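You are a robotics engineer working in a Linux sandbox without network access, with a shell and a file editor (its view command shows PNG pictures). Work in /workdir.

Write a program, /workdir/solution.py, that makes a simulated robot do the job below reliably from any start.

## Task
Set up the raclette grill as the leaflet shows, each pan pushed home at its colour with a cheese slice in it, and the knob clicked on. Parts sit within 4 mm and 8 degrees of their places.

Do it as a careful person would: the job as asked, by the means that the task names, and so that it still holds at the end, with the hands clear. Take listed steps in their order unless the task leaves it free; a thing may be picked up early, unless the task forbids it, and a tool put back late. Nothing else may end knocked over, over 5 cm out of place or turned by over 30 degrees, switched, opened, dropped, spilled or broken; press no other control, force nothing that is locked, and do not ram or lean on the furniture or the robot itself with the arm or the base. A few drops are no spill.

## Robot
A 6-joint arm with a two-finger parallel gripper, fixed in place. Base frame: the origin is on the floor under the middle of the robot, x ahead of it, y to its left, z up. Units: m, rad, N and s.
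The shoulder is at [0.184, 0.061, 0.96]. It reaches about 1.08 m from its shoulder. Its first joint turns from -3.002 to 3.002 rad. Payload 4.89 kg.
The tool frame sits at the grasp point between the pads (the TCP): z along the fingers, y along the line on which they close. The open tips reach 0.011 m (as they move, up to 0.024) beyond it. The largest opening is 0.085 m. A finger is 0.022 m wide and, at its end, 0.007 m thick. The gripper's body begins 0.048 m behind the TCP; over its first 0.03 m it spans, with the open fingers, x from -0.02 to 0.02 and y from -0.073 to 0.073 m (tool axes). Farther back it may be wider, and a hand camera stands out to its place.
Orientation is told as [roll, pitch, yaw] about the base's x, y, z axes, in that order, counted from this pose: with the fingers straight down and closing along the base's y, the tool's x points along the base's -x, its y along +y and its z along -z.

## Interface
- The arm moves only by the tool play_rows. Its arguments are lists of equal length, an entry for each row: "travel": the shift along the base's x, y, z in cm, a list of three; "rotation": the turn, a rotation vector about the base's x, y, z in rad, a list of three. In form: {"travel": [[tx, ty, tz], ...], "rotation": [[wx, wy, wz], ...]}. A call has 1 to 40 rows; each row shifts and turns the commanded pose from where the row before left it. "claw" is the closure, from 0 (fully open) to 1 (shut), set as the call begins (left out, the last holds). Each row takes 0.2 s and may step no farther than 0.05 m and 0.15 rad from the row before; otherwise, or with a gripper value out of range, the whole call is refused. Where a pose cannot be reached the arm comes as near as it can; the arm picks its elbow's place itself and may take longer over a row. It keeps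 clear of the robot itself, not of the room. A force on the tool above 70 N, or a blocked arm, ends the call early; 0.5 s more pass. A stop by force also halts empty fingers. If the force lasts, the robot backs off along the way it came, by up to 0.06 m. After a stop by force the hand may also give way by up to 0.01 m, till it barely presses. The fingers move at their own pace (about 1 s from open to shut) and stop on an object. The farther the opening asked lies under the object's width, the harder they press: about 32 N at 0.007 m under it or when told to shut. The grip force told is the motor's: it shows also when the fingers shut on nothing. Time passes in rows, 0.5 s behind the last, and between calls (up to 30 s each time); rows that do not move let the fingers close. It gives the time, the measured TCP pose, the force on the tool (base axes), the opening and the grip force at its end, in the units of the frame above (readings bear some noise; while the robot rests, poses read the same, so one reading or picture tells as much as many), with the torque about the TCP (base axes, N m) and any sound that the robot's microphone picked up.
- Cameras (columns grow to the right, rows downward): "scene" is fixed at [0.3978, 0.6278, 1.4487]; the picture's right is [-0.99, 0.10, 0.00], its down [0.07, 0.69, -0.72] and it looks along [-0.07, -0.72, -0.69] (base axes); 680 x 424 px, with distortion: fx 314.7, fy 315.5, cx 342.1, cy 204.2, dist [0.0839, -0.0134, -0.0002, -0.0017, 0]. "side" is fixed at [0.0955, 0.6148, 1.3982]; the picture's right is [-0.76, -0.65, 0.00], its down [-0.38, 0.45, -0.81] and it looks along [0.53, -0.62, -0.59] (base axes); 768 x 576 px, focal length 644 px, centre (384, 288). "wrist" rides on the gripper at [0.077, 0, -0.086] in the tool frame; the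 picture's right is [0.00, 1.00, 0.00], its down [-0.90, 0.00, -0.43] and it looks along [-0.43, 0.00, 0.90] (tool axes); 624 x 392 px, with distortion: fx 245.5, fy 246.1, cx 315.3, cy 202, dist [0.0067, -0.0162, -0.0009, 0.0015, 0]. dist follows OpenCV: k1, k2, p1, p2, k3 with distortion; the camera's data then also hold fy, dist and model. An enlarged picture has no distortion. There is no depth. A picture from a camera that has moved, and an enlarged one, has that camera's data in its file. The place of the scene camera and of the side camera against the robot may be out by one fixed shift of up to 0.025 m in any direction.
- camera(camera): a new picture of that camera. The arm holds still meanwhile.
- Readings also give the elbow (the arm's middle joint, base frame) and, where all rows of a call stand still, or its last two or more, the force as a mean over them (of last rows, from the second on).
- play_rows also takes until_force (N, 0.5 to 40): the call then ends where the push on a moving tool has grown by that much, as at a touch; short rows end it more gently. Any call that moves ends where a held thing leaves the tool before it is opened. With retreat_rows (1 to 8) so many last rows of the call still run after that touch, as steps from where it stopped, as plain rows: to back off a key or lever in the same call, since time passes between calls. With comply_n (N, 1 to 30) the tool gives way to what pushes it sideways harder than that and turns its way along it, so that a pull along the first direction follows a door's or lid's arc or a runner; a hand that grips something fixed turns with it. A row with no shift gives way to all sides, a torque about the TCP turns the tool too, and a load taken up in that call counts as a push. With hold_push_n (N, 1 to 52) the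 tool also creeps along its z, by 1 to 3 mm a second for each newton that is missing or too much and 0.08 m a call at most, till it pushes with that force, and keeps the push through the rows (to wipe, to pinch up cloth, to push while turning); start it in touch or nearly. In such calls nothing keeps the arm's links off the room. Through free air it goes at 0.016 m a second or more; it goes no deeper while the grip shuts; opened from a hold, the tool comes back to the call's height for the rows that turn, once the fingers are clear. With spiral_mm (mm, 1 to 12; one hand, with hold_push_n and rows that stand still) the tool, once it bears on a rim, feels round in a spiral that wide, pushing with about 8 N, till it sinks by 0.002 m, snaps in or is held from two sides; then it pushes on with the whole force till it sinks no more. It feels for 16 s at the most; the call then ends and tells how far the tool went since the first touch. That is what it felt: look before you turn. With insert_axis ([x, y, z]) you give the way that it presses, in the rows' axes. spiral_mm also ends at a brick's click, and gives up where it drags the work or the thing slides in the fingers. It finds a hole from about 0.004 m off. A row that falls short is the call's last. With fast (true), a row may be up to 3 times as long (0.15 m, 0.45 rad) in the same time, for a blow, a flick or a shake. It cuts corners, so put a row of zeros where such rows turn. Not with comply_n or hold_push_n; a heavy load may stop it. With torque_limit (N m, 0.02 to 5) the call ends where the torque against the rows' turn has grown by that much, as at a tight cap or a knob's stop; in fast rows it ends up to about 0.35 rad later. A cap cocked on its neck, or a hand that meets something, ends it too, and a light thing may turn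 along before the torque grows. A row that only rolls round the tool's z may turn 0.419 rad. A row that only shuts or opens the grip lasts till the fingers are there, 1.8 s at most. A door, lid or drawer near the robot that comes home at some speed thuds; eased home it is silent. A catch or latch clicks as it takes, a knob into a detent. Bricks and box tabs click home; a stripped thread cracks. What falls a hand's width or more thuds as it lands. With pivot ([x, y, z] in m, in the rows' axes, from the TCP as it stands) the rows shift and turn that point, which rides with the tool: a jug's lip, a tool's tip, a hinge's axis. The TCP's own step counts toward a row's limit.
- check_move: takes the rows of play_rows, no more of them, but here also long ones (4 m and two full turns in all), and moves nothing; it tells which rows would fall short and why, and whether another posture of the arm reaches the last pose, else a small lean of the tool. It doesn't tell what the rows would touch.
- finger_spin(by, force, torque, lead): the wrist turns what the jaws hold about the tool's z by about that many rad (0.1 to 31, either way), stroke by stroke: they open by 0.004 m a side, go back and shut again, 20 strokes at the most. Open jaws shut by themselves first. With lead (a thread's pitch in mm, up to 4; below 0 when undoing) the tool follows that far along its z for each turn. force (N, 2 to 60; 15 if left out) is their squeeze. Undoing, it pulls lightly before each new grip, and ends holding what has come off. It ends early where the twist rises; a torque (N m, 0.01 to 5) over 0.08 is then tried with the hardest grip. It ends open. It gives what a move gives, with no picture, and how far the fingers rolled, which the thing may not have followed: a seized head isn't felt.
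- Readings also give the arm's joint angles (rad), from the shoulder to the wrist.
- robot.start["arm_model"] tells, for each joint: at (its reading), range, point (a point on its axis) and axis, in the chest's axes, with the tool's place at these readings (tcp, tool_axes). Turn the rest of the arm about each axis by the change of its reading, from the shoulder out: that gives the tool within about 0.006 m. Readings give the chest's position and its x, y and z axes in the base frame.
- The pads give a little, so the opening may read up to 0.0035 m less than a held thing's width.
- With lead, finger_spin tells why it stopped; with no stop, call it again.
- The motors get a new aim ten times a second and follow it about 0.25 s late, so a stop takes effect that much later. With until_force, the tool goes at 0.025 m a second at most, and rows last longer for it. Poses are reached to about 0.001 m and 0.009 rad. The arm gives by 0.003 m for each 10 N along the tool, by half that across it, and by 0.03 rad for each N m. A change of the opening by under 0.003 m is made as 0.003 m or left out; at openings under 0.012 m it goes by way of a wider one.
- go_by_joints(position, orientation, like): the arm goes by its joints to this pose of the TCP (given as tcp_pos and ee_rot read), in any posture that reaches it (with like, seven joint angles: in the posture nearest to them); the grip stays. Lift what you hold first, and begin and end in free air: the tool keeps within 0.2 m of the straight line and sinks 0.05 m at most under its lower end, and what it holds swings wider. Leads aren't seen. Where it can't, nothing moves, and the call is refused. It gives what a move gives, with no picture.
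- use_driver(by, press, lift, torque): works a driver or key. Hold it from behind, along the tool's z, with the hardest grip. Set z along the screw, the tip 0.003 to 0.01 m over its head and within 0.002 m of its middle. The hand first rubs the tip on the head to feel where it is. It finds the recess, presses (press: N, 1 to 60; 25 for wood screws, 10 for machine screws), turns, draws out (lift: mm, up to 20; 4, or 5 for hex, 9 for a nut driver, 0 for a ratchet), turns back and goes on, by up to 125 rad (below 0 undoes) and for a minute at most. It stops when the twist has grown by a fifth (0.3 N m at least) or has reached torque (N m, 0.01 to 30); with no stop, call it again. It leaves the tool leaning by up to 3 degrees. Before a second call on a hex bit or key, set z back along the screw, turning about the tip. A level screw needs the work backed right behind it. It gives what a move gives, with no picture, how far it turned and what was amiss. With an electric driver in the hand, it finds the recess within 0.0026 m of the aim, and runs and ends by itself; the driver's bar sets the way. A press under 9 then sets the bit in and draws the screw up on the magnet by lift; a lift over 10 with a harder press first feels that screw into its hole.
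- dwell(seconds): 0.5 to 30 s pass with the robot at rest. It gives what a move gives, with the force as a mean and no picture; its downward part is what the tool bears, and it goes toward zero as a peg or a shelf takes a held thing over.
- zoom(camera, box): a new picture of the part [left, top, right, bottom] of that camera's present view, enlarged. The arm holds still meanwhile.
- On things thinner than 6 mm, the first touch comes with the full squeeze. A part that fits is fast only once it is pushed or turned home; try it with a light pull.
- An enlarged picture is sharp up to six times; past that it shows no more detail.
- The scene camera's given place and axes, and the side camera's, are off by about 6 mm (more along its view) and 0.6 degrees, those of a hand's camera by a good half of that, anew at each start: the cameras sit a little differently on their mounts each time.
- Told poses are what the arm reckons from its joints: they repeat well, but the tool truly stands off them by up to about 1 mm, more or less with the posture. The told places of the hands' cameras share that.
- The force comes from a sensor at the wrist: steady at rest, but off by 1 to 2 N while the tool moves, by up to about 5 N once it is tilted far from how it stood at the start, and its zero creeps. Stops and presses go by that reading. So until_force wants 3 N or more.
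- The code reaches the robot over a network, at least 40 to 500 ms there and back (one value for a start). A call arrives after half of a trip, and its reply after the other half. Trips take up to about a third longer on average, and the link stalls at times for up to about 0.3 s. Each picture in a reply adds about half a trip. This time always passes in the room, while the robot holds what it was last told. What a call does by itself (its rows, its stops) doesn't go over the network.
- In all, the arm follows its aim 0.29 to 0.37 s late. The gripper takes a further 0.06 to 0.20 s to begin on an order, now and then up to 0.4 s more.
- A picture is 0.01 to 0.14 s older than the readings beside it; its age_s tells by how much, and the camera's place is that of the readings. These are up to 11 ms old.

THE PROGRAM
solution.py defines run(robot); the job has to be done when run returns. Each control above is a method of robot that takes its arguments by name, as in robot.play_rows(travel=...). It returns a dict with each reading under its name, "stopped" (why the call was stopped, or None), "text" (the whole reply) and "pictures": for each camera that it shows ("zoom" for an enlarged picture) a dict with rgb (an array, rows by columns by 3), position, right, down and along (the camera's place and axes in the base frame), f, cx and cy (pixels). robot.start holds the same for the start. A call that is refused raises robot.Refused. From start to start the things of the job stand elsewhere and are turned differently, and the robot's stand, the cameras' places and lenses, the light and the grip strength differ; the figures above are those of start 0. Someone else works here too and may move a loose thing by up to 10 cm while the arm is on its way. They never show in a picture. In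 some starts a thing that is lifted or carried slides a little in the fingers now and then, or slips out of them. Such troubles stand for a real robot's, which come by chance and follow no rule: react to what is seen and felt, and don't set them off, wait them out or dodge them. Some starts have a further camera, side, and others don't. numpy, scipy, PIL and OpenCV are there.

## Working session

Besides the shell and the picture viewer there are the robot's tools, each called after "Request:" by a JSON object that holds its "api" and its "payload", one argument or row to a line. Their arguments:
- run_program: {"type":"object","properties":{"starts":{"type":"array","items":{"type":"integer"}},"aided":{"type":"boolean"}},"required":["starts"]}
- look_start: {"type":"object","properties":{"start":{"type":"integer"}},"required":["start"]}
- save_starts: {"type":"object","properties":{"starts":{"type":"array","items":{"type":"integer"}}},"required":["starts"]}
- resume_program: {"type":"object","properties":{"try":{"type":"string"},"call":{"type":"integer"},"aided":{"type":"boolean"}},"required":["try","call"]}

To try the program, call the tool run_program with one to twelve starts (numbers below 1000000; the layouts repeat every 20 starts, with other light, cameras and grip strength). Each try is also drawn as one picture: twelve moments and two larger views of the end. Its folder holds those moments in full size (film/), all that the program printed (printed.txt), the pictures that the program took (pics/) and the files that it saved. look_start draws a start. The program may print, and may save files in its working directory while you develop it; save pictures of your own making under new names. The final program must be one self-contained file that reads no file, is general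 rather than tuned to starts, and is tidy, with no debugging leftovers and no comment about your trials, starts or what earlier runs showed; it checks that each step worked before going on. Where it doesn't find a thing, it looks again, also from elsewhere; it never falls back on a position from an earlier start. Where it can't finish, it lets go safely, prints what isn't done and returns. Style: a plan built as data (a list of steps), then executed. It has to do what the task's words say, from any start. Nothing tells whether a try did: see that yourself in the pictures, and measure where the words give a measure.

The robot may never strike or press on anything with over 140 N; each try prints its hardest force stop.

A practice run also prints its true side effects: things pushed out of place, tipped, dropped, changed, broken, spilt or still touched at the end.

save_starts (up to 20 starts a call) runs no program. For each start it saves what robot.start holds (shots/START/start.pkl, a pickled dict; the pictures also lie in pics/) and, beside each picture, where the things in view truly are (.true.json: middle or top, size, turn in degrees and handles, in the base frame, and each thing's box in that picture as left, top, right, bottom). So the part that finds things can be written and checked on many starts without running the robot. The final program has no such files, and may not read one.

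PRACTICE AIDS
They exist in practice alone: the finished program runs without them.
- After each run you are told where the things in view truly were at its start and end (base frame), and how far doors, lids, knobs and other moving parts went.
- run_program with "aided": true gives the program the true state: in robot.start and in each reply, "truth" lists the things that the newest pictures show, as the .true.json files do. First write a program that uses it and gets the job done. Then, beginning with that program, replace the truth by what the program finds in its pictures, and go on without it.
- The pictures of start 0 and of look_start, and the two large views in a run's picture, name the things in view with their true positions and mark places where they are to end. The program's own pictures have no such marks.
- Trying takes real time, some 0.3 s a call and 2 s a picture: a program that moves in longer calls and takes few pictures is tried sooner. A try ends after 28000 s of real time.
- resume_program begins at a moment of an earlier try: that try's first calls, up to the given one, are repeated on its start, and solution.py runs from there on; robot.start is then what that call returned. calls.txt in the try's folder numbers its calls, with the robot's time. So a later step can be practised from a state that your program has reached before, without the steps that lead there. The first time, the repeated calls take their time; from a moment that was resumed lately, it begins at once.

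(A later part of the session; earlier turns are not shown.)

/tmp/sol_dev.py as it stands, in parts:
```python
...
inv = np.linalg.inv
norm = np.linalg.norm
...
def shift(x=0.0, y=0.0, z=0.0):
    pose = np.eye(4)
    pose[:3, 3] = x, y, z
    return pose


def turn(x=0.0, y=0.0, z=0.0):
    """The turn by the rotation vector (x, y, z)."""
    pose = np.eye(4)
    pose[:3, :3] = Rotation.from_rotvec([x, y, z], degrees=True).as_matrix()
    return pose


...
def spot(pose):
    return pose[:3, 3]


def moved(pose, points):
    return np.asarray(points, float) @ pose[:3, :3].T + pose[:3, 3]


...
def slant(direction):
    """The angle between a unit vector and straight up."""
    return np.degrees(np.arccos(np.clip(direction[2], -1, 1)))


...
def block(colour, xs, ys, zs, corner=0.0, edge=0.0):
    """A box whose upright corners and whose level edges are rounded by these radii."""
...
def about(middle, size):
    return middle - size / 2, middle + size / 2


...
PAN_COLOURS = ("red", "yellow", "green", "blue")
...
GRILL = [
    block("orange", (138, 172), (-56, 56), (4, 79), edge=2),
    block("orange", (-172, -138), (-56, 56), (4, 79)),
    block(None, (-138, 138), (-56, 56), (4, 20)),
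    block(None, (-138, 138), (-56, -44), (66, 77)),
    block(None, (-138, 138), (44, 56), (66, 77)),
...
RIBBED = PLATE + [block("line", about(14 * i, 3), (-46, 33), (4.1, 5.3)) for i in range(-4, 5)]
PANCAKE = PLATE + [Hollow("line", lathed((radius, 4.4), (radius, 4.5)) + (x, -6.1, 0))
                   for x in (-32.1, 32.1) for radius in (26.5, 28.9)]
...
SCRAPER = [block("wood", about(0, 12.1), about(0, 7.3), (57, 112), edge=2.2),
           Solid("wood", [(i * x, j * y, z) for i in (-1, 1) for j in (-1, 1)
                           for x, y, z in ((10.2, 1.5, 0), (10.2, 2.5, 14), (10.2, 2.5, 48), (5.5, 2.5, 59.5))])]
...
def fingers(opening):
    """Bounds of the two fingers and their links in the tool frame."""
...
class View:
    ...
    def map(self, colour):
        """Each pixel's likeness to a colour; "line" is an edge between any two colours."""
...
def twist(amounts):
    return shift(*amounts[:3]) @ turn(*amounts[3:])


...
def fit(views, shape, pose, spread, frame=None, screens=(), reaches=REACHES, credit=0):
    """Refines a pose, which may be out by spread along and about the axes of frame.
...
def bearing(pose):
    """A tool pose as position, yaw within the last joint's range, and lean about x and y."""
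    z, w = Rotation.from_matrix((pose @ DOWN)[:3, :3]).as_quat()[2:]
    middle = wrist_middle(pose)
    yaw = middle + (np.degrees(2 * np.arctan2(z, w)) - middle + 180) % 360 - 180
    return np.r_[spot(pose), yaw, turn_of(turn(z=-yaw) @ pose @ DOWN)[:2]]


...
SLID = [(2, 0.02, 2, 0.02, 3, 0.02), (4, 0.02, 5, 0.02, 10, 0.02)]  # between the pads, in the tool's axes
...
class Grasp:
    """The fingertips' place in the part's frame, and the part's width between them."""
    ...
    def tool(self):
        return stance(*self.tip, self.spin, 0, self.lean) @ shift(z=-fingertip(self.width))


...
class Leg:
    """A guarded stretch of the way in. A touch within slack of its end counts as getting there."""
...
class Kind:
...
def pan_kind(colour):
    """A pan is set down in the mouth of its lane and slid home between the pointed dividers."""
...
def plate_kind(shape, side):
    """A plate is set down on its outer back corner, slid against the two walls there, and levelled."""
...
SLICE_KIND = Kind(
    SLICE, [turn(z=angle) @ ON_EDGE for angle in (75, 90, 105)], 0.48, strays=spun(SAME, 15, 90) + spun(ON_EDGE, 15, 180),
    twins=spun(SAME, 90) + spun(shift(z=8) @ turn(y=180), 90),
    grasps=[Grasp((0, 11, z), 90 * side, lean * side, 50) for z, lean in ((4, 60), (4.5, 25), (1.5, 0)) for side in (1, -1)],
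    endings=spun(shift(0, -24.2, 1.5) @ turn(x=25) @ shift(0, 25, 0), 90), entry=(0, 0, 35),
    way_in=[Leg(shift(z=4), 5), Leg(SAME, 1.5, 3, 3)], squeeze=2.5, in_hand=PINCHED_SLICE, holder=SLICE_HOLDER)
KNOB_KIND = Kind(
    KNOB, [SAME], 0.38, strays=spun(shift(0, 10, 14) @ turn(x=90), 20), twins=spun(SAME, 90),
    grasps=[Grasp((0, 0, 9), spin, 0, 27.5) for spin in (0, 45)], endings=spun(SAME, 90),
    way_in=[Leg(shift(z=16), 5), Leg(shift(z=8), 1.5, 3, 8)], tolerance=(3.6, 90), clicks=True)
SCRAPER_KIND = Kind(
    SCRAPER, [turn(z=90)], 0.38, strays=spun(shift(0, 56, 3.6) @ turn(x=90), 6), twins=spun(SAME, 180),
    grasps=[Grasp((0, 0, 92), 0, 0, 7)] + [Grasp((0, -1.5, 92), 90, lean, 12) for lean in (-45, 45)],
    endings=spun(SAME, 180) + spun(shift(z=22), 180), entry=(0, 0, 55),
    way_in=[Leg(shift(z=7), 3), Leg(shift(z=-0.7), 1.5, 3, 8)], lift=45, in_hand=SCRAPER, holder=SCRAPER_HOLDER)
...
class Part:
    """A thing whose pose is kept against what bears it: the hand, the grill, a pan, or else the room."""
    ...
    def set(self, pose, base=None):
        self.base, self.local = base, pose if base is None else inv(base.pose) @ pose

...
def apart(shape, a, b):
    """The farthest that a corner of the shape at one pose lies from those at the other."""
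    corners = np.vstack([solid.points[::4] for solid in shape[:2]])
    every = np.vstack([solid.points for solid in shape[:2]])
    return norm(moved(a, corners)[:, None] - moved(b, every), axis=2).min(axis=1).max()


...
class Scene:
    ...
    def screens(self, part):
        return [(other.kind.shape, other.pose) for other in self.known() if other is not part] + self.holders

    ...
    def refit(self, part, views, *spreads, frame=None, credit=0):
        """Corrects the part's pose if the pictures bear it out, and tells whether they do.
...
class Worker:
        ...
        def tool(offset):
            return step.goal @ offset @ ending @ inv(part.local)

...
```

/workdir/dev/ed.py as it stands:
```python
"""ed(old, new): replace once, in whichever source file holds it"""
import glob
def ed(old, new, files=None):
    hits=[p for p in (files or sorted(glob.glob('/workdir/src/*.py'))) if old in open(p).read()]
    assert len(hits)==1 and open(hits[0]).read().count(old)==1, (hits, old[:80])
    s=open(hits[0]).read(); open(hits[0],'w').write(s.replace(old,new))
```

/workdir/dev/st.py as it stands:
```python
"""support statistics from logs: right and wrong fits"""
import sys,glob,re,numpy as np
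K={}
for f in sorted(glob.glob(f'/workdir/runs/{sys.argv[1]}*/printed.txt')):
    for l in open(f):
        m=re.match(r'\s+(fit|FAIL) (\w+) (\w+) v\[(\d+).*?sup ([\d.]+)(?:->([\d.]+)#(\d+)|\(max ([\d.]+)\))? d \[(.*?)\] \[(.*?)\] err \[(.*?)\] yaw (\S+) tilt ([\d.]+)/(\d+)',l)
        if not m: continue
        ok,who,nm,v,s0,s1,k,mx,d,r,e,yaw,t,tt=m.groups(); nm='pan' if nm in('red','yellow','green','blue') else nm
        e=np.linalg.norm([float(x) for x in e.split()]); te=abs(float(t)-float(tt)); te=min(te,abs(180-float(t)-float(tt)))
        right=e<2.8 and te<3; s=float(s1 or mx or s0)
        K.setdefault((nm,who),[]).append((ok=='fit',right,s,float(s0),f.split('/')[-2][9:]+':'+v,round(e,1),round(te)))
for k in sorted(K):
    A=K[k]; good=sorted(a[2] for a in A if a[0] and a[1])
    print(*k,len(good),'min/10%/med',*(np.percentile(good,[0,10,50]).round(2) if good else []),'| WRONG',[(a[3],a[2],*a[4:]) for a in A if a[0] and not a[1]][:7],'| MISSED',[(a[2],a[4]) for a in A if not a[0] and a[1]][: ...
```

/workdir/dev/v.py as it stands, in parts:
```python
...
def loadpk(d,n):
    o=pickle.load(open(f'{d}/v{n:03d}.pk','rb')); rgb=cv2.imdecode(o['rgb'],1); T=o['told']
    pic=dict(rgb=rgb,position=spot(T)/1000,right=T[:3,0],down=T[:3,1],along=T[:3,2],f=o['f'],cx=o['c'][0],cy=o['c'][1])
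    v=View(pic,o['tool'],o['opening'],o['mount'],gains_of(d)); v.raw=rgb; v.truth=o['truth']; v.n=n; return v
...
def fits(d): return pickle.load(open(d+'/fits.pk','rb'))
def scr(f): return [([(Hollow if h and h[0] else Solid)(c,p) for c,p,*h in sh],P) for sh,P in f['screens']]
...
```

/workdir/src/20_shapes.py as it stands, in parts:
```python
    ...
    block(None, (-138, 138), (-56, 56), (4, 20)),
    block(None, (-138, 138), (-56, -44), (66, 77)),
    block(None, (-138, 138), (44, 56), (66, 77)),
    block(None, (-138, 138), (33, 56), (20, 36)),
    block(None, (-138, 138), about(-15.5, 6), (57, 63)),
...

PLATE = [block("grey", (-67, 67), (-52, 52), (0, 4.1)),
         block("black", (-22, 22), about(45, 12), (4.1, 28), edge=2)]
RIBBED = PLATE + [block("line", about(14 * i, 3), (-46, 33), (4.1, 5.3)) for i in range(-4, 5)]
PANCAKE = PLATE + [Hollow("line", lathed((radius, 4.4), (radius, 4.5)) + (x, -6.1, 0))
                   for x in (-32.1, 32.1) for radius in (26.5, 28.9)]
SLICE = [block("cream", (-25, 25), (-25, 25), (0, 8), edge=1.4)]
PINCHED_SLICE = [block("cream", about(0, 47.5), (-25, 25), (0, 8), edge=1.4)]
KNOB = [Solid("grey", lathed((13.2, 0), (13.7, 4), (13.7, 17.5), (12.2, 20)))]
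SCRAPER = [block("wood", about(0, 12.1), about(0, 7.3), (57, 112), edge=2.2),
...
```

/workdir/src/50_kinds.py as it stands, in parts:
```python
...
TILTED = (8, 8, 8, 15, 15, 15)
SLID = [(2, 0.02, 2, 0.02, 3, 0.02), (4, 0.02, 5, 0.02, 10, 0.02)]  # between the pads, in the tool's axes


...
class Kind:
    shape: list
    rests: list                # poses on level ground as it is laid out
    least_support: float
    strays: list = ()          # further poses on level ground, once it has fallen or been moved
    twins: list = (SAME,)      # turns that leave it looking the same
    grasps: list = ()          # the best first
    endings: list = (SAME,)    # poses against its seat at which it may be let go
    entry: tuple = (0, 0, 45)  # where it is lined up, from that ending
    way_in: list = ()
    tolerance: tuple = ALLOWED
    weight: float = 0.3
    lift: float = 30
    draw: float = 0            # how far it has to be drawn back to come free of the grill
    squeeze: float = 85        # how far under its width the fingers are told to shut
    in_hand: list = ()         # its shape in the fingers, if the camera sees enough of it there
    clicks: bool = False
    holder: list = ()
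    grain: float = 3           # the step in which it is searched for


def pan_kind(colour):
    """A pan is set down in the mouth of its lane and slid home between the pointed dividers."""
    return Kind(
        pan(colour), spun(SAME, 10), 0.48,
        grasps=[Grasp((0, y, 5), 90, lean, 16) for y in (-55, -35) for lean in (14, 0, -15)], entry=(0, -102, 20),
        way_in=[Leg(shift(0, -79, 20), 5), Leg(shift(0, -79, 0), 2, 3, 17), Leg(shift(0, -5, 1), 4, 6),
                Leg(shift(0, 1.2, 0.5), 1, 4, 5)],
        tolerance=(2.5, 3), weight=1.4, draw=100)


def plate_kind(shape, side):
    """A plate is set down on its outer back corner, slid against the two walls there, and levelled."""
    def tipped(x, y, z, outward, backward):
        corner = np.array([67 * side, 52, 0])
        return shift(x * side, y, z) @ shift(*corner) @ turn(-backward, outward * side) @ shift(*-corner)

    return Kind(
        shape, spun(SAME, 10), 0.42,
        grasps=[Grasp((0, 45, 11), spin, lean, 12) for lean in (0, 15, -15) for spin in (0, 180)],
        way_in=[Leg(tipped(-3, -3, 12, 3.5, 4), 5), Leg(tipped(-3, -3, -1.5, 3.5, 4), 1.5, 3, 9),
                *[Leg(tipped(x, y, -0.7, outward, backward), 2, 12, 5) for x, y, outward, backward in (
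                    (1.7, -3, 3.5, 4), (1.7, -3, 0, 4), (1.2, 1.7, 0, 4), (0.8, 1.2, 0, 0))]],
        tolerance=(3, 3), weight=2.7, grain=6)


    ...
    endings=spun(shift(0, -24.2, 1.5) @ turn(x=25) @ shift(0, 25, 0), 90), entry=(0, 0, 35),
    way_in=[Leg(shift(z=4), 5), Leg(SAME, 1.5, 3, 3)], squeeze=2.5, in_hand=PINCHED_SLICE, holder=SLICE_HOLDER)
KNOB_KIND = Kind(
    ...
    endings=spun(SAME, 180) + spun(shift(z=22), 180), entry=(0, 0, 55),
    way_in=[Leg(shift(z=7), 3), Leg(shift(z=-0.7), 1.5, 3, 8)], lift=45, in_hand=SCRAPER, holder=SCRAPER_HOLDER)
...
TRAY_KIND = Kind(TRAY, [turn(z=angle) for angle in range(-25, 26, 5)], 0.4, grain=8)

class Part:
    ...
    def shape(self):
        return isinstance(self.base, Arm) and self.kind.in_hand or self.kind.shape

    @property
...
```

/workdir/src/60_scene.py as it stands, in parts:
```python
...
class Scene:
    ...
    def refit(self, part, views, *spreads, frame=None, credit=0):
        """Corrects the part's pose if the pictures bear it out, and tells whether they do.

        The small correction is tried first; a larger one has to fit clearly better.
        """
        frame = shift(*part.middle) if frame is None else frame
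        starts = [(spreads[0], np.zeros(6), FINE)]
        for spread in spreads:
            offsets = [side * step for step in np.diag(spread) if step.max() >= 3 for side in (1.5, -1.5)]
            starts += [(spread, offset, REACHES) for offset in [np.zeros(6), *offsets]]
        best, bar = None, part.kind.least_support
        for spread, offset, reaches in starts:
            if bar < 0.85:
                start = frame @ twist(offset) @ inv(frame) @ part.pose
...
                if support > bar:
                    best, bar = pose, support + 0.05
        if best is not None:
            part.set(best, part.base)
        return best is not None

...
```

```bash
cd /workdir/dev
python - <<'E'
from ed import ed
# shapes
ed('''    block(None, (-138, 138), (-56, -44), (66, 77)),
    block(None, (-138, 138), (44, 56), (66, 77)),
''','''    *[block(None, (-138, 138), about(side * 50, 12), (66, 74)) for side in (-1, 1)],
    *[block(None, (-138, 138), about(side * 55, 2), (74, 77)) for side in (-1, 1)],
''')
ed('about(14 * i, 3), (-46, 33), (4.1, 5.3))','about(14.15 * i, 2.6), (-45.4, 33), (4.1, 5.3))')
ed('about(45, 12), (4.1, 28), edge=2)','about(45, 12), (4.1, 27.4), edge=2)')
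ed('''SLICE = [block("cream", (-25, 25), (-25, 25), (0, 8), edge=1.4)]
PINCHED_SLICE = [block("cream", about(0, 47.5), (-25, 25), (0, 8), edge=1.4)]
''','''SLICE = cheese(50)
''')
ed('''PLATE = [block("grey"''','''def cheese(width):
    return [block("cream", about(0, width), (-25, 25), (0, 8), edge=1.4)]


PLATE = [block("grey"''')
# kinds
ed('''SLID = [(2, 0.02, 2, 0.02, 3, 0.02), (4, 0.02, 5, 0.02, 10, 0.02)]  # between the pads, in the tool's axes
''','''SLID = [(1, 0.02, 1.5, 0.02, 2, 0.02), (1, 0.02, 5, 0.02, 10, 0.02)]  # down and round between pads that close along y
''')
ed('''    squeeze: float = 85        # how far under its width the fingers are told to shut
    in_hand: list = ()         # its shape in the fingers, if the camera sees enough of it there
''','''    soft: bool = False
    shows: bool = False        # whether the camera sees enough of it in the fingers
''')
ed('squeeze=2.5, in_hand=PINCHED_SLICE,','soft=True, shows=True,')
ed('lift=45, in_hand=SCRAPER,','lift=45, shows=True,')
ed('tolerance=(2.5, 3), weight=1.4, draw=100)','tolerance=(2.5, 3), weight=1.4, draw=100, shows=True)')
ed('Leg(shift(0, 1.2, 0.5), 1, 4, 5)','Leg(shift(0, 0.5, 0.5), 1, 4, 5)')
ed('tolerance=(3, 3), weight=2.7','tolerance=(3.6, 3), weight=2.7')
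ed('''GRILL_KIND = Kind(GRILL, [turn(z=angle) for angle in range(-130, -49, 5)], 0.45, grain=8)
''','''GRILL_KIND = Kind(GRILL, [turn(z=angle) for angle in range(-130, -49, 5)], 0.55,
                  grasps=[Grasp((0, 0, 68), 90, 0, 3)], weight=20, grain=8)
''')
ed('''        return isinstance(self.base, Arm) and self.kind.in_hand or self.kind.shape
''','''        """Soft cheese narrows to the opening of the fingers."""
        return cheese(self.base.opening) if self.kind.soft and isinstance(self.base, Arm) else self.kind.shape
''')
ed('''        The small correction is tried first; a larger one has to fit clearly better.
''','''        The larger a correction, the more clearly it has to fit better.
''')
ed('''        best, bar = None, part.kind.least_support
        for spread, offset, reaches in starts:
            if bar < 0.85:
                start = frame @ twist(offset) @ inv(frame) @ part.pose
                pose, support = fit(views, part.shape, start, spread, frame, self.screens(part), reaches, credit)
                if support > bar:
                    best, bar = pose, support + 0.05
''','''        shape, best, best_merit = part.shape, None, 0
        for spread, offset, reaches in starts:
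            if best_merit < 0.7:
                start = frame @ twist(offset) @ inv(frame) @ part.pose
                pose, support = fit(views, shape, start, spread, frame, self.screens(part), reaches, credit)
                merit = support - min(0.18, 0.03 * apart(shape, part.pose, pose))
                if support > part.kind.least_support and merit > best_merit:
                    best, best_merit = pose, merit
''')
E
cat > /tmp/a.py <<'E'
"""replay the refits of run 020 with the present code"""
from v import *
from multiprocessing import Pool
class A: pass
KIND=dict(grill=GRILL_KIND,ribbed=plate_kind(RIBBED,-1),pancake=plate_kind(PANCAKE,1),slice=SLICE_KIND,knob=KNOB_KIND,scraper=SCRAPER_KIND,**{c:pan_kind(c) for c in PAN_COLOURS})
def pads(tool):
    y=tool[:3,1]; x=np.cross(y,(0,0,1)); x/=norm(x); F=tool@shift(z=12); F[:3,:3]=np.c_[x,y,np.cross(x,y)]; return F
def one(a):
    d,f=a; V=[loadpk(d,n) for n in f['v']]; k=copy.copy(KIND[f['name']]); S_=[(GRILL,p) if len(sh)==len(GRILL)-2 else (sh,p) for sh,p in scr(f)]
    sc=Scene(A()); sc.screens=lambda p: S_; p=Part('s',k); p.set(f['prior']); sp=f['spreads']; fr=f['frame']
    if f['who']=='holds':
        sp=SLID; fr=pads(V[0].tool)
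        if k.soft: k.shape=cheese(V[0].opening)
    T=[t for v in V for t in v.truth if f['name'] in t['name']]
    if not T: return None
    t=min(T,key=lambda t:norm(1000*np.array(t['centre'])-p.middle)); c=1000*np.array(t['centre'])
    def err(): 
        s=slant(p.pose[:3,2]); return round(float(norm(p.middle-c)),1), round(float(min(abs(s-t['tilt']),abs(180-s-t['tilt']))),1)
    e0=err(); ok=sc.refit(p,V,*sp,frame=fr,credit=f['credit'])
    return (f['name'] if f['name'] not in PAN_COLOURS else 'pan',f['who'],d.split('start')[1]+':'+str(f['v'][0]),ok,e0,err())
if __name__=='__main__':
    J=[(d,f) for d in sorted(glob.glob('/workdir/runs/020*')) if 'start5' not in d for f in fits(d) if f['who'] in ('holds','study') and f['name']!='grill' and f['ok'] and f['v'][0]>15]
    with Pool(2) as P: R=[r for r in P.map(one,J,4) if r]
    K={}
    for r in R:
        if r[4][1]<15 or r[0]=='slice': K.setdefault(r[:2],[]).append(r)
    for k in sorted(K):
        E=np.array([r[5] for r in K[k]]); print(*k,len(E),'med/90%',np.percentile(E[:,0],[50,90]),np.percentile(E[:,1],[50,90]),[r[2:] for r in K[k] if not r[3] or r[5][0]>2.7 or r[5][1]>3][:8])
E
export OMP_NUM_THREADS=1; time PYTHONPATH=$PYTHONPATH:/workdir/dev timeout 570 python /tmp/a.py
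```

```text
knob study 11 med/90% [0.7 1. ] [0.1 0.3] []
pan study 93 med/90% [1.  1.7] [0.  0.8] [('13:64', True, (1.7, 0.0), (1.0, 3.1)), ('2:36', True, (1.7, 0.0), (1.3, 3.3))]
pancake study 13 med/90% [0.9  1.36] [0.   0.08] []
ribbed study 24 med/90% [2.05 2.87] [0.   1.77] [('19:68', True, (3.2, 0.0), (2.9, 0.0)), ('19:72', True, (3.1, 0.0), (3.1, 0.0)), ('6:95', True, (3.4, 1.8), (2.8, 1.8)), ('6:99', True, (3.8, 1.8), (3.4, 1.8))]
scraper holds 54 med/90% [1.5  6.22] [0.4  1.46] [('12:95', True, (9.3, 0.8), (9.4, 0.7)), ('12:97', True, (9.8, 0.8), (9.9, 0.8)), ('12:109', True, (6.3, 1.7), (6.4, 1.7)), ('12:111', True, (6.6, 2.8), (7.3, 2.4)), ('17:79', True, (7.1, 0.7), (7.3, 0.2)), ('17:81', True, (7.5, 0.9), (7.8, 0.6)), ('17:93', True, (5.1, 2.7), (5.8, 2.4)), ('17:95', True, (5.1, 2.8), (5.1, 2.8))]
scraper study 43 med/90% [0.9 1.4] [0.   0.46] []
slice holds 47 med/90% [1.  1.7] [0.3  0.78] []
slice study 102 med/90% [1.   1.69] [0.  0.7] [('12:36', True, (1.8, 6.2), (0.7, 4.0)), ('14:38', True, (1.8, 23.8), (2.3, 4.0))]
real	2m27.418s
user	4m48.996s
sys	0m0.350s
```

```bash
cd /workdir/dev; cat > /tmp/b.py <<'E'
from v import *
from multiprocessing import Pool
class A: pass
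def pads(tool):
    y=tool[:3,1]; x=np.cross(y,(0,0,1)); x/=norm(x); F=tool@shift(z=12); F[:3,:3]=np.c_[x,y,np.cross(x,y)]; return F
def one(a):
    d,n=a; v=loadpk(d,n)
    if abs(v.opening-16)>1: return None
    P=v.tool@inv(Grasp((0,-55,5),90,14,16).tool)
    t=min([t for t in v.truth if t['name'].endswith('raclette pan')],key=lambda t:norm(1000*np.array(t['centre'])-spot(P)),default=None)
    if t is None or abs(bearing(v.tool)[5]-14)>2: return None
    k=pan_kind(t['name'].split()[0]); sc=Scene(A()); sc.screens=lambda p: []; p=Part('s',k); p.set(P)
    s0=fit([v],k.shape,P,np.array(SLID[0]),pads(v.tool),(),(),10)[1]
    ok=sc.refit(p,[v],*SLID,frame=pads(v.tool),credit=10); s=fit([v],k.shape,p.pose,np.array(SLID[0]),pads(v.tool),(),(),10)[1]
    c=1000*np.array(t['centre']); e=(moved(p.pose,(0,0,9))-c)@p.pose[:3,:3]
    return f"{d.split('start')[1]}:{n} {s0:.2f}>{s:.2f}{'' if ok else ' FAIL'} y{e[1]:.1f} z{e[2]:.1f} t{slant(p.pose[:3,2]):.0f}/{t['tilt']}"
if __name__=='__main__':
    J=[(d,f['v'][0]) for d in sorted(glob.glob('/workdir/runs/020*')) for f in fits(d) if f['who']=='put' and f['name']=='grill']
    with Pool(2) as P: print(' | '.join(r for r in P.map(one,J,4) if r))
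E
export OMP_NUM_THREADS=1; time PYTHONPATH=$PYTHONPATH:/workdir/dev timeout 570 python /tmp/b.py
```

```text
1:24 0.65>0.76 y1.4 z-0.1 t0/0 | 1:35 0.58>0.67 y0.6 z-0.8 t1/0 | 1:46 0.66>0.69 y1.1 z-0.1 t0/1 | 1:57 0.52>0.63 y0.8 z0.2 t0/0 | 10:24 0.74>0.79 y0.2 z-0.1 t0/0 | 10:47 0.71>0.72 y0.1 z0.6 t0/0 | 10:58 0.72>0.71 y0.5 z-0.0 t0/0 | 10:69 0.64>0.68 y0.1 z0.1 t1/1 | 12:24 0.67>0.69 y0.2 z-0.4 t1/0 | 12:35 0.50>0.66 y0.6 z-1.6 t2/1 | 12:56 0.48>0.56 y0.1 z0.0 t0/1 | 12:67 0.55>0.67 y0.9 z-0.7 t0/0 | 13:24 0.63>0.81 y-0.7 z-1.5 t3/0 | 13:35 0.56>0.82 y-0.7 z-1.6 t4/0 | 13:52 0.54>0.58 y0.3 z6.6 t0/6 | 13:63 0.61>0.76 y-0.4 z-1.5 t3/1 | 14:24 0.59>0.66 y0.8 z-0.1 t1/0 | 14:35 0.56>0.57 y0.3 z0.0 t0/0 | 14:63 0.41>0.53 y0.6 z0.5 t0/0 | 14:74 0.55>0.59 y0.9 z0.0 t0/0 | 16:45 0.56>0.66 y0.5 z0.5 t0/0 | 16:56 0.47>0.52 y0.4 z5.9 t0/6 | 16:67 0.36>0.58 y-1.2 z-0.7 t3/0 | 16:78 0.51>0.64 y0.5 z0.0 t0/0 | 17:24 0.54>0.57 y-0.2 z2.7 t0/3 | 17:35 0.60>0.61 y0.3 z-0.4 t1/0 | 17:46 0.54>0.60 y0.9 z-1.4 t0/0 | 17:57 0.54>0.55 y-0.1 z3.9 t0/3 | 19:24 0.75>0.79 y0.7 z-0.8 t1/0 | 19:35 0.38>0.73 y0.6 z-0.9 t0/0 | 19:52 0.69>0.73 y0.5 z0.8 t1/1 | 19:63 0.53>0.63 y1.2 z-0.3 t0/0 | 2:24 0.46>0.74 y-0.8 z0.4 t0/0 | 2:35 0.56>0.81 y0.1 z0.3 t0/1 | 2:82 0.59>0.76 y-0.1 z0.5 t0/0 | 2:93 0.56>0.77 y-0.2 z0.7 t0/0 | 2:99 0.69>0.75 y0.1 z0.7 t0/0 | 3:24 0.66>0.69 y0.0 z0.8 t1/0 | 3:35 0.58>0.65 y-0.0 z0.7 t0/0 | 3:46 0.57>0.59 y0.3 z0.1 t0/1 | 3:57 0.55>0.63 y0.3 z0.6 t0/0 | 5:34 0.34>0.61 y0.1 z20.1 t0/14 | 5:35 0.33>0.61 y-0.2 z20.3 t0/14 | 5:36 0.34>0.59 y0.7 z21.0 t0/14 | 5:37 0.34>0.61 y0.3 z20.4 t0/14 | 5:38 0.35>0.60 y0.6 z21.2 t0/15 | 5:39 0.36>0.59 y0.4 z20.9 t0/15 | 5:45 0.63>0.71 y0.0 z0.3 t0/1 | 5:72 0.47>0.52 y0.5 z4.4 t0/4 | 5:73 0.48>0.53 y1.3 z5.0 t0/5 | 5:74 0.48>0.52 y1.2 z5.2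 t0/5 | 5:75 0.46>0.52 y1.5 z5.2 t0/5 | 5:76 0.48>0.52 y0.6 z4.9 t0/5 | 5:77 0.48>0.53 y0.9 z4.4 t0/4 | 5:83 0.52>0.60 y-0.0 z-1.3 t1/0 | 5:84 0.44>0.73 y2.4 z-5.1 t2/3 | 5:85 0.43>0.72 y2.0 z-5.3 t2/4 | 5:86 0.45>0.70 y1.0 z-2.9 t3/3 | 5:87 0.42>0.78 y1.8 z-3.0 t1/4 | 5:120 0.52>0.55 y-0.1 z-1.0 t0/0 | 5:121 0.46>0.50 y0.5 z-1.3 t0/0 | 5:138 0.46>0.48 y-0.5 z-0.7 t0/0 | 5:139 0.53>0.52 y-0.8 z-0.9 t0/0 | 6:24 0.59>0.79 y0.0 z0.8 t5/3 | 6:35 0.46>0.71 y0.4 z1.1 t0/0 | 6:67 0.57>0.81 y-1.1 z1.5 t10/7 | 6:78 0.53>0.69 y0.4 z-0.2 t3/0 | 6:84 0.53>0.68 y1.2 z-0.7 t1/0
real	0m6.500s
user	0m11.094s
sys	0m0.184s
```

```bash
cd /workdir; wc -l src/*.py dev/hooks.py; cat src/70_job.py
```

```text
  134 src/10_geometry.py
   79 src/20_shapes.py
  278 src/30_vision.py
  121 src/40_arm.py
  144 src/50_kinds.py
  291 src/60_scene.py
  244 src/70_job.py
  104 dev/hooks.py
 1395 total
# ---------------------------------------------------------------- the job

TRIES = 6
HOVER = 70
PLAINEST_FIRST = ("pan", "pancake plate", "ribbed plate", "slice", "scraper", "knob")  # the order of finding
NUDGES = [shift(x, y) for x, y in ((0, 0), (0, 0), (2, 0), (-2, 0), (0, 2), (0, -2))]


@dataclass(eq=False)
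class Step:
    """Bring the part to its seat on the base."""
    words: str
    part: Part
    base: Part
    seat: np.ndarray
    look_first: bool = False  # the base can't be seen once the part is in hand
    tries: int = 0
    placings: int = 0

    @property
    def goal(self):
        return self.base.pose @ self.seat

    @property
    def done(self):
        """Whether the part was seen at its seat. It is set again only once for a small error."""
        if self.part.doubtful or not (self.part.known and self.base.known):
            return False
        distance, angle = self.part.kind.tolerance if self.placings < 2 else np.maximum(self.part.kind.tolerance, ALLOWED)
        errors = [inv(self.goal) @ self.part.pose @ twin for twin in self.part.kind.twins]
        return any(norm(spot(error)) < distance and norm(turn_of(error)) < angle and slant(error[:3, 2]) < ALLOWED[1]
                   for error in errors)


def lane_colours(views, grill):
    """The colours of the tabs before the lanes, from the slot end on."""
    def likeness(colour, x):
        tab = moved(grill, [(x + dx, y, z) for dx in (-12, 0, 12) for y, z in ((-56, 13), (-53, 20))])
        return sum(sample(view.map(colour), view.project(tab)).sum() for view in views)

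    return max(itertools.permutations(PAN_COLOURS), key=lambda order: sum(map(likeness, order, LANES)))


def make_plan(grill, colours):
    """The leaflet's steps. The heating rods bar the way to a pan that is home, so each gets its slice first."""
    plan = []
    for colour, x in reversed(list(zip(colours, LANES))):
        part = Part(f"{colour} pan", pan_kind(colour))
        plan += [Step(f"lay a slice in the {part.name}", Part("cheese slice", SLICE_KIND), part, shift(0, BOWL, 4)),
                 Step(f"push the {part.name} home", part, grill, shift(x, -36, 20), look_first=True)]
    for name, shape, side in (("ribbed plate", RIBBED, -1), ("pancake plate", PANCAKE, 1)):
        plan += [Step(f"set the {name} on", Part(name, plate_kind(shape, side)), grill, shift(69 * side, 0, 74))]
    plan += [Step("click the knob on", Part("knob", KNOB_KIND), grill, shift(*SHAFT, 79))]
    return plan + [Step(f"stand scraper {n} in its slot", Part("scraper", SCRAPER_KIND), grill, shift(*slot, 40) @ turn(z=90))
                   for n, slot in enumerate(SLOTS, 1)]


class Worker:
    def __init__(self, scene):
        self.scene, self.arm = scene, scene.arm
        self.part, self.grasp, self.origin = None, None, None  # what was gripped last, how, and where
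        self.arm.still_holds = self.holds

    def choose(self, step):
        """The best way to grip the part that is clear and well in reach both where it lies and at its seat."""
        part, kind = step.part, step.part.kind
        here, there = self.scene.obstacles(), self.scene.obstacles([part, *self.scene.riders(part)])
        options = []
        for (rank, grasp), twin, ending in itertools.product(enumerate(kind.grasps), kind.twins, kind.endings):
            pick, put = part.pose @ twin @ grasp.tool, step.goal @ ending @ grasp.tool
            leans = [slant(-tool[:3, 2]) for tool in (pick, put)]
            twists = [abs(bearing(tool)[3] - wrist_middle(tool)) for tool in (pick, put)]
            if max(leans) < 52 and max(twists) < 160:
                swing = abs(bearing(pick)[3] - bearing(put)[3])
                options.append((30 * rank + sum(leans) / 2 + 2 * ending[2, 3] + (swing + sum(twists)) / 20,
                                grasp, twin, ending, pick, put))
        for _, grasp, twin, ending, pick, put in sorted(options, key=lambda option: option[0]):
            entry = step.goal @ shift(*kind.entry) @ ending @ grasp.tool
            for spare in (16, 7):
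                if clear(self.arm.body(grasp.width + spare), [shift(z=z) @ pick for z in (0, 15, 30, 50)], here, 0.2):
                    if clear(self.arm.body(grasp.width + 6), [put], there, 0.2) and self.arm.reaches(
                            [shift(5, 0, HOVER) @ pick, shift(-5) @ pick, shift(z=HOVER) @ pick,
                             shift(5, 0, 20) @ entry, shift(-5) @ entry, put]):
                        return grasp, twin, ending, spare
                    break
        raise Trouble(f"there is no way to grip the {part.name}")

    def fetch(self, step):
        """Takes the part up, and tells how it is to end."""
        arm, scene, part, kind = self.arm, self.scene, step.part, step.part.kind
        arm.grip(85)
        for _ in range(3):
            grasp, twin, ending, spare = self.choose(step)
            expected, part.doubtful = part.pose, True
            scene.travel(*[shift(z=HOVER + more) @ part.pose @ twin @ grasp.tool for more in (0, 40)])
            if not scene.refit(part, [arm.view(part.surround(12))], NEARLY):
                raise Trouble(f"the {part.name} is not where it was")
            if apart(kind.shape, expected, part.pose) < 3:
                break
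        part.set(part.pose @ twin, part.base)
        pick, unladen = part.pose @ grasp.tool, arm.burden
        arm.grip(grasp.width + spare)
        arm.move(shift(z=35) @ pick)
        if not self.ease([(shift(z=4) @ pick, Leg(SAME, 5)), (pick, Leg(SAME, 2, 4, 2.5))]):
            raise Trouble(f"the fingers met something beside the {part.name}")
        arm.grip(grasp.width - kind.squeeze)
        self.part, self.grasp, self.origin = part, grasp, part.pose
        if not self.gripping():
            raise Trouble(f"the fingers missed the {part.name}")
        off = inv(arm.pose) @ pick
        part.set(arm.pose @ shift(*spot(off) * (1, 0, 1)) @ turn(y=turn_of(off)[1]) @ inv(grasp.tool), arm)
        for rider in scene.riders(part):
            rider.doubtful = True
        self.lift(part, unladen)
        return ending

    def lift(self, part, unladen):
        """Lifts the part a little, makes sure by its weight that nothing comes along, and takes it out."""
        arm, kind = self.arm, part.kind
        free = arm.move(shift(z=8) @ arm.pose, stride=3, guard=8)
        arm.rest()
        if not free or arm.burden - unladen > kind.weight + 1.5:
            raise Trouble(f"the {part.name} is stuck")
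        part.laid_out = False
        out = shift(z=kind.lift - 8) @ part.pose
        if kind.draw and not clear(kind.shape, [out], solids([(GRILL, self.scene.grill.pose)]), 1):
            out = part.pose @ shift(y=-kind.draw)
        if not arm.move(out @ inv(part.local), stride=5, guard=8):
            raise Trouble(f"the {part.name} is caught")

    def ease(self, legs):
        """Goes along (tool pose, leg) pairs and tells whether it came to the end; if not, it backs out."""
        lack, trail = np.zeros(3), []
        for target, leg in legs:
            trail.append(self.arm.pose)
            if not self.arm.move(shift(*lack) @ target, stride=leg.stride, guard=leg.guard):
                short = spot(self.arm.pose) - spot(target) - lack
                if norm(short) > leg.slack:
                    self.arm.move(*reversed(trail), stride=5, guard=10)
                    return False
                lack[2] += short[2]
        return True

    def gripping(self):
        return abs(self.arm.opening - self.grasp.width + 1) < 3

    def holds(self):
        """Whether the part is still in the fingers. Where the camera sees it there, its pose is corrected."""
        arm, part = self.arm, self.part
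        if part is None or part.base is not arm:
            return False
        arm.rest()
        seen = self.gripping() and part.kind.in_hand and self.scene.refit(
            part, [arm.view(part.surround(12))], *SLID, frame=arm.pose @ shift(z=12), credit=10)
        return seen or self.gripping() and part.kind.squeeze > 10

    def put(self, step, ending):
        """Lines the part up by picture, eases it in and lets it go."""
        arm, scene, part, kind = self.arm, self.scene, step.part, step.part.kind

        def tool(offset):
            return step.goal @ offset @ ending @ inv(part.local)

        for nudge in NUDGES:
            scene.travel(tool(shift(*kind.entry)))
            if not self.holds():
                raise Trouble(f"the {part.name} is no longer in the fingers")
            if not scene.refit(step.base, [arm.view(patch(spot(step.goal), 80, 80))], STEADY, NEARLY, credit=20):
                step.base.doubtful = True
                raise Trouble(f"the {step.base.name} is not where it was")
            entry = tool(nudge @ shift(*kind.entry))
            arm.move(entry, stride=10)
            if self.ease([(tool(nudge @ leg.end), leg) for leg in kind.way_in]):
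                if not kind.clicks or arm.click():
                    step.placings += 1
                    part.set(step.goal, step.base)
                    return self.release()
                if not arm.move(entry, stride=5, guard=8):
                    raise Trouble(f"the {part.name} is caught")
        raise Trouble(f"the {part.name} does not go in")

    def release(self):
        self.arm.grip(self.arm.opening + 12)
        self.arm.move(shift(z=35) @ self.arm.pose, stride=10)

    def let_go(self):
        """After a mishap, sets what is still held back where it came from, or else straight down."""
        arm, part = self.arm, self.part
        if self.holds():
            rest = self.origin @ inv(part.local)
            try:
                if norm(spot(arm.pose) - spot(rest)) > part.kind.lift + 1:
                    self.scene.travel(shift(z=part.kind.lift) @ rest)
            except Trouble:
                rest = shift(z=self.scene.table[2, 3] - part.surround(0)[:, 2].min()) @ arm.pose
            with suppress(Trouble):
                arm.move(rest, stride=2, guard=4)
        if part is not None and part.base is arm:
            near = norm(spot(part.pose) - spot(self.origin)) < 10
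            part.set(self.origin if near else part.pose)
            if part.laid_out:  # its tray may have come along, so the trays are gone over anew
                self.scene.lose(part)
        with suppress(Trouble):
            self.release()

    def attempt(self, step):
        """One try at a step: makes sure of where things are, moves the part if need be, and checks it."""
        scene, part = self.scene, step.part
        step.tries += 1
        step.base.doubtful |= step.look_first
        try:
            for thing in (scene.grill, step.base, part):
                scene.locate(thing)
            if not step.done:
                self.put(step, self.fetch(step))
                scene.locate(part)
        except Trouble as trouble:
            print(f"To {step.words}: {trouble}.")
            self.let_go()

    def carry_out(self, plan):
        while step := next((step for step in plan if not step.done and step.tries < TRIES), None):
            self.attempt(step)


def run(robot):
    scene = Scene(Arm(robot))
    try:
        plan = make_plan(scene.grill, lane_colours(scene.survey(), scene.grill.pose))
        scene.parts = [step.part for name in PLAINEST_FIRST for step in plan if step.part.name.endswith(name)]
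        scene.take_stock()
    except Trouble as trouble:
        print(f"Nothing is done: {trouble}.")
        return
    worker = Worker(scene)
    worker.carry_out(plan)
    with suppress(Trouble):
        scene.inspect()
    worker.carry_out(plan)
    with suppress(Trouble):
        scene.travel(*[stance(500, y, scene.table[2, 3] + 330, 0) for y in (0, -200)])
    for step in plan:
        if not step.done:
            print(f"Not done: {step.words}.")
```

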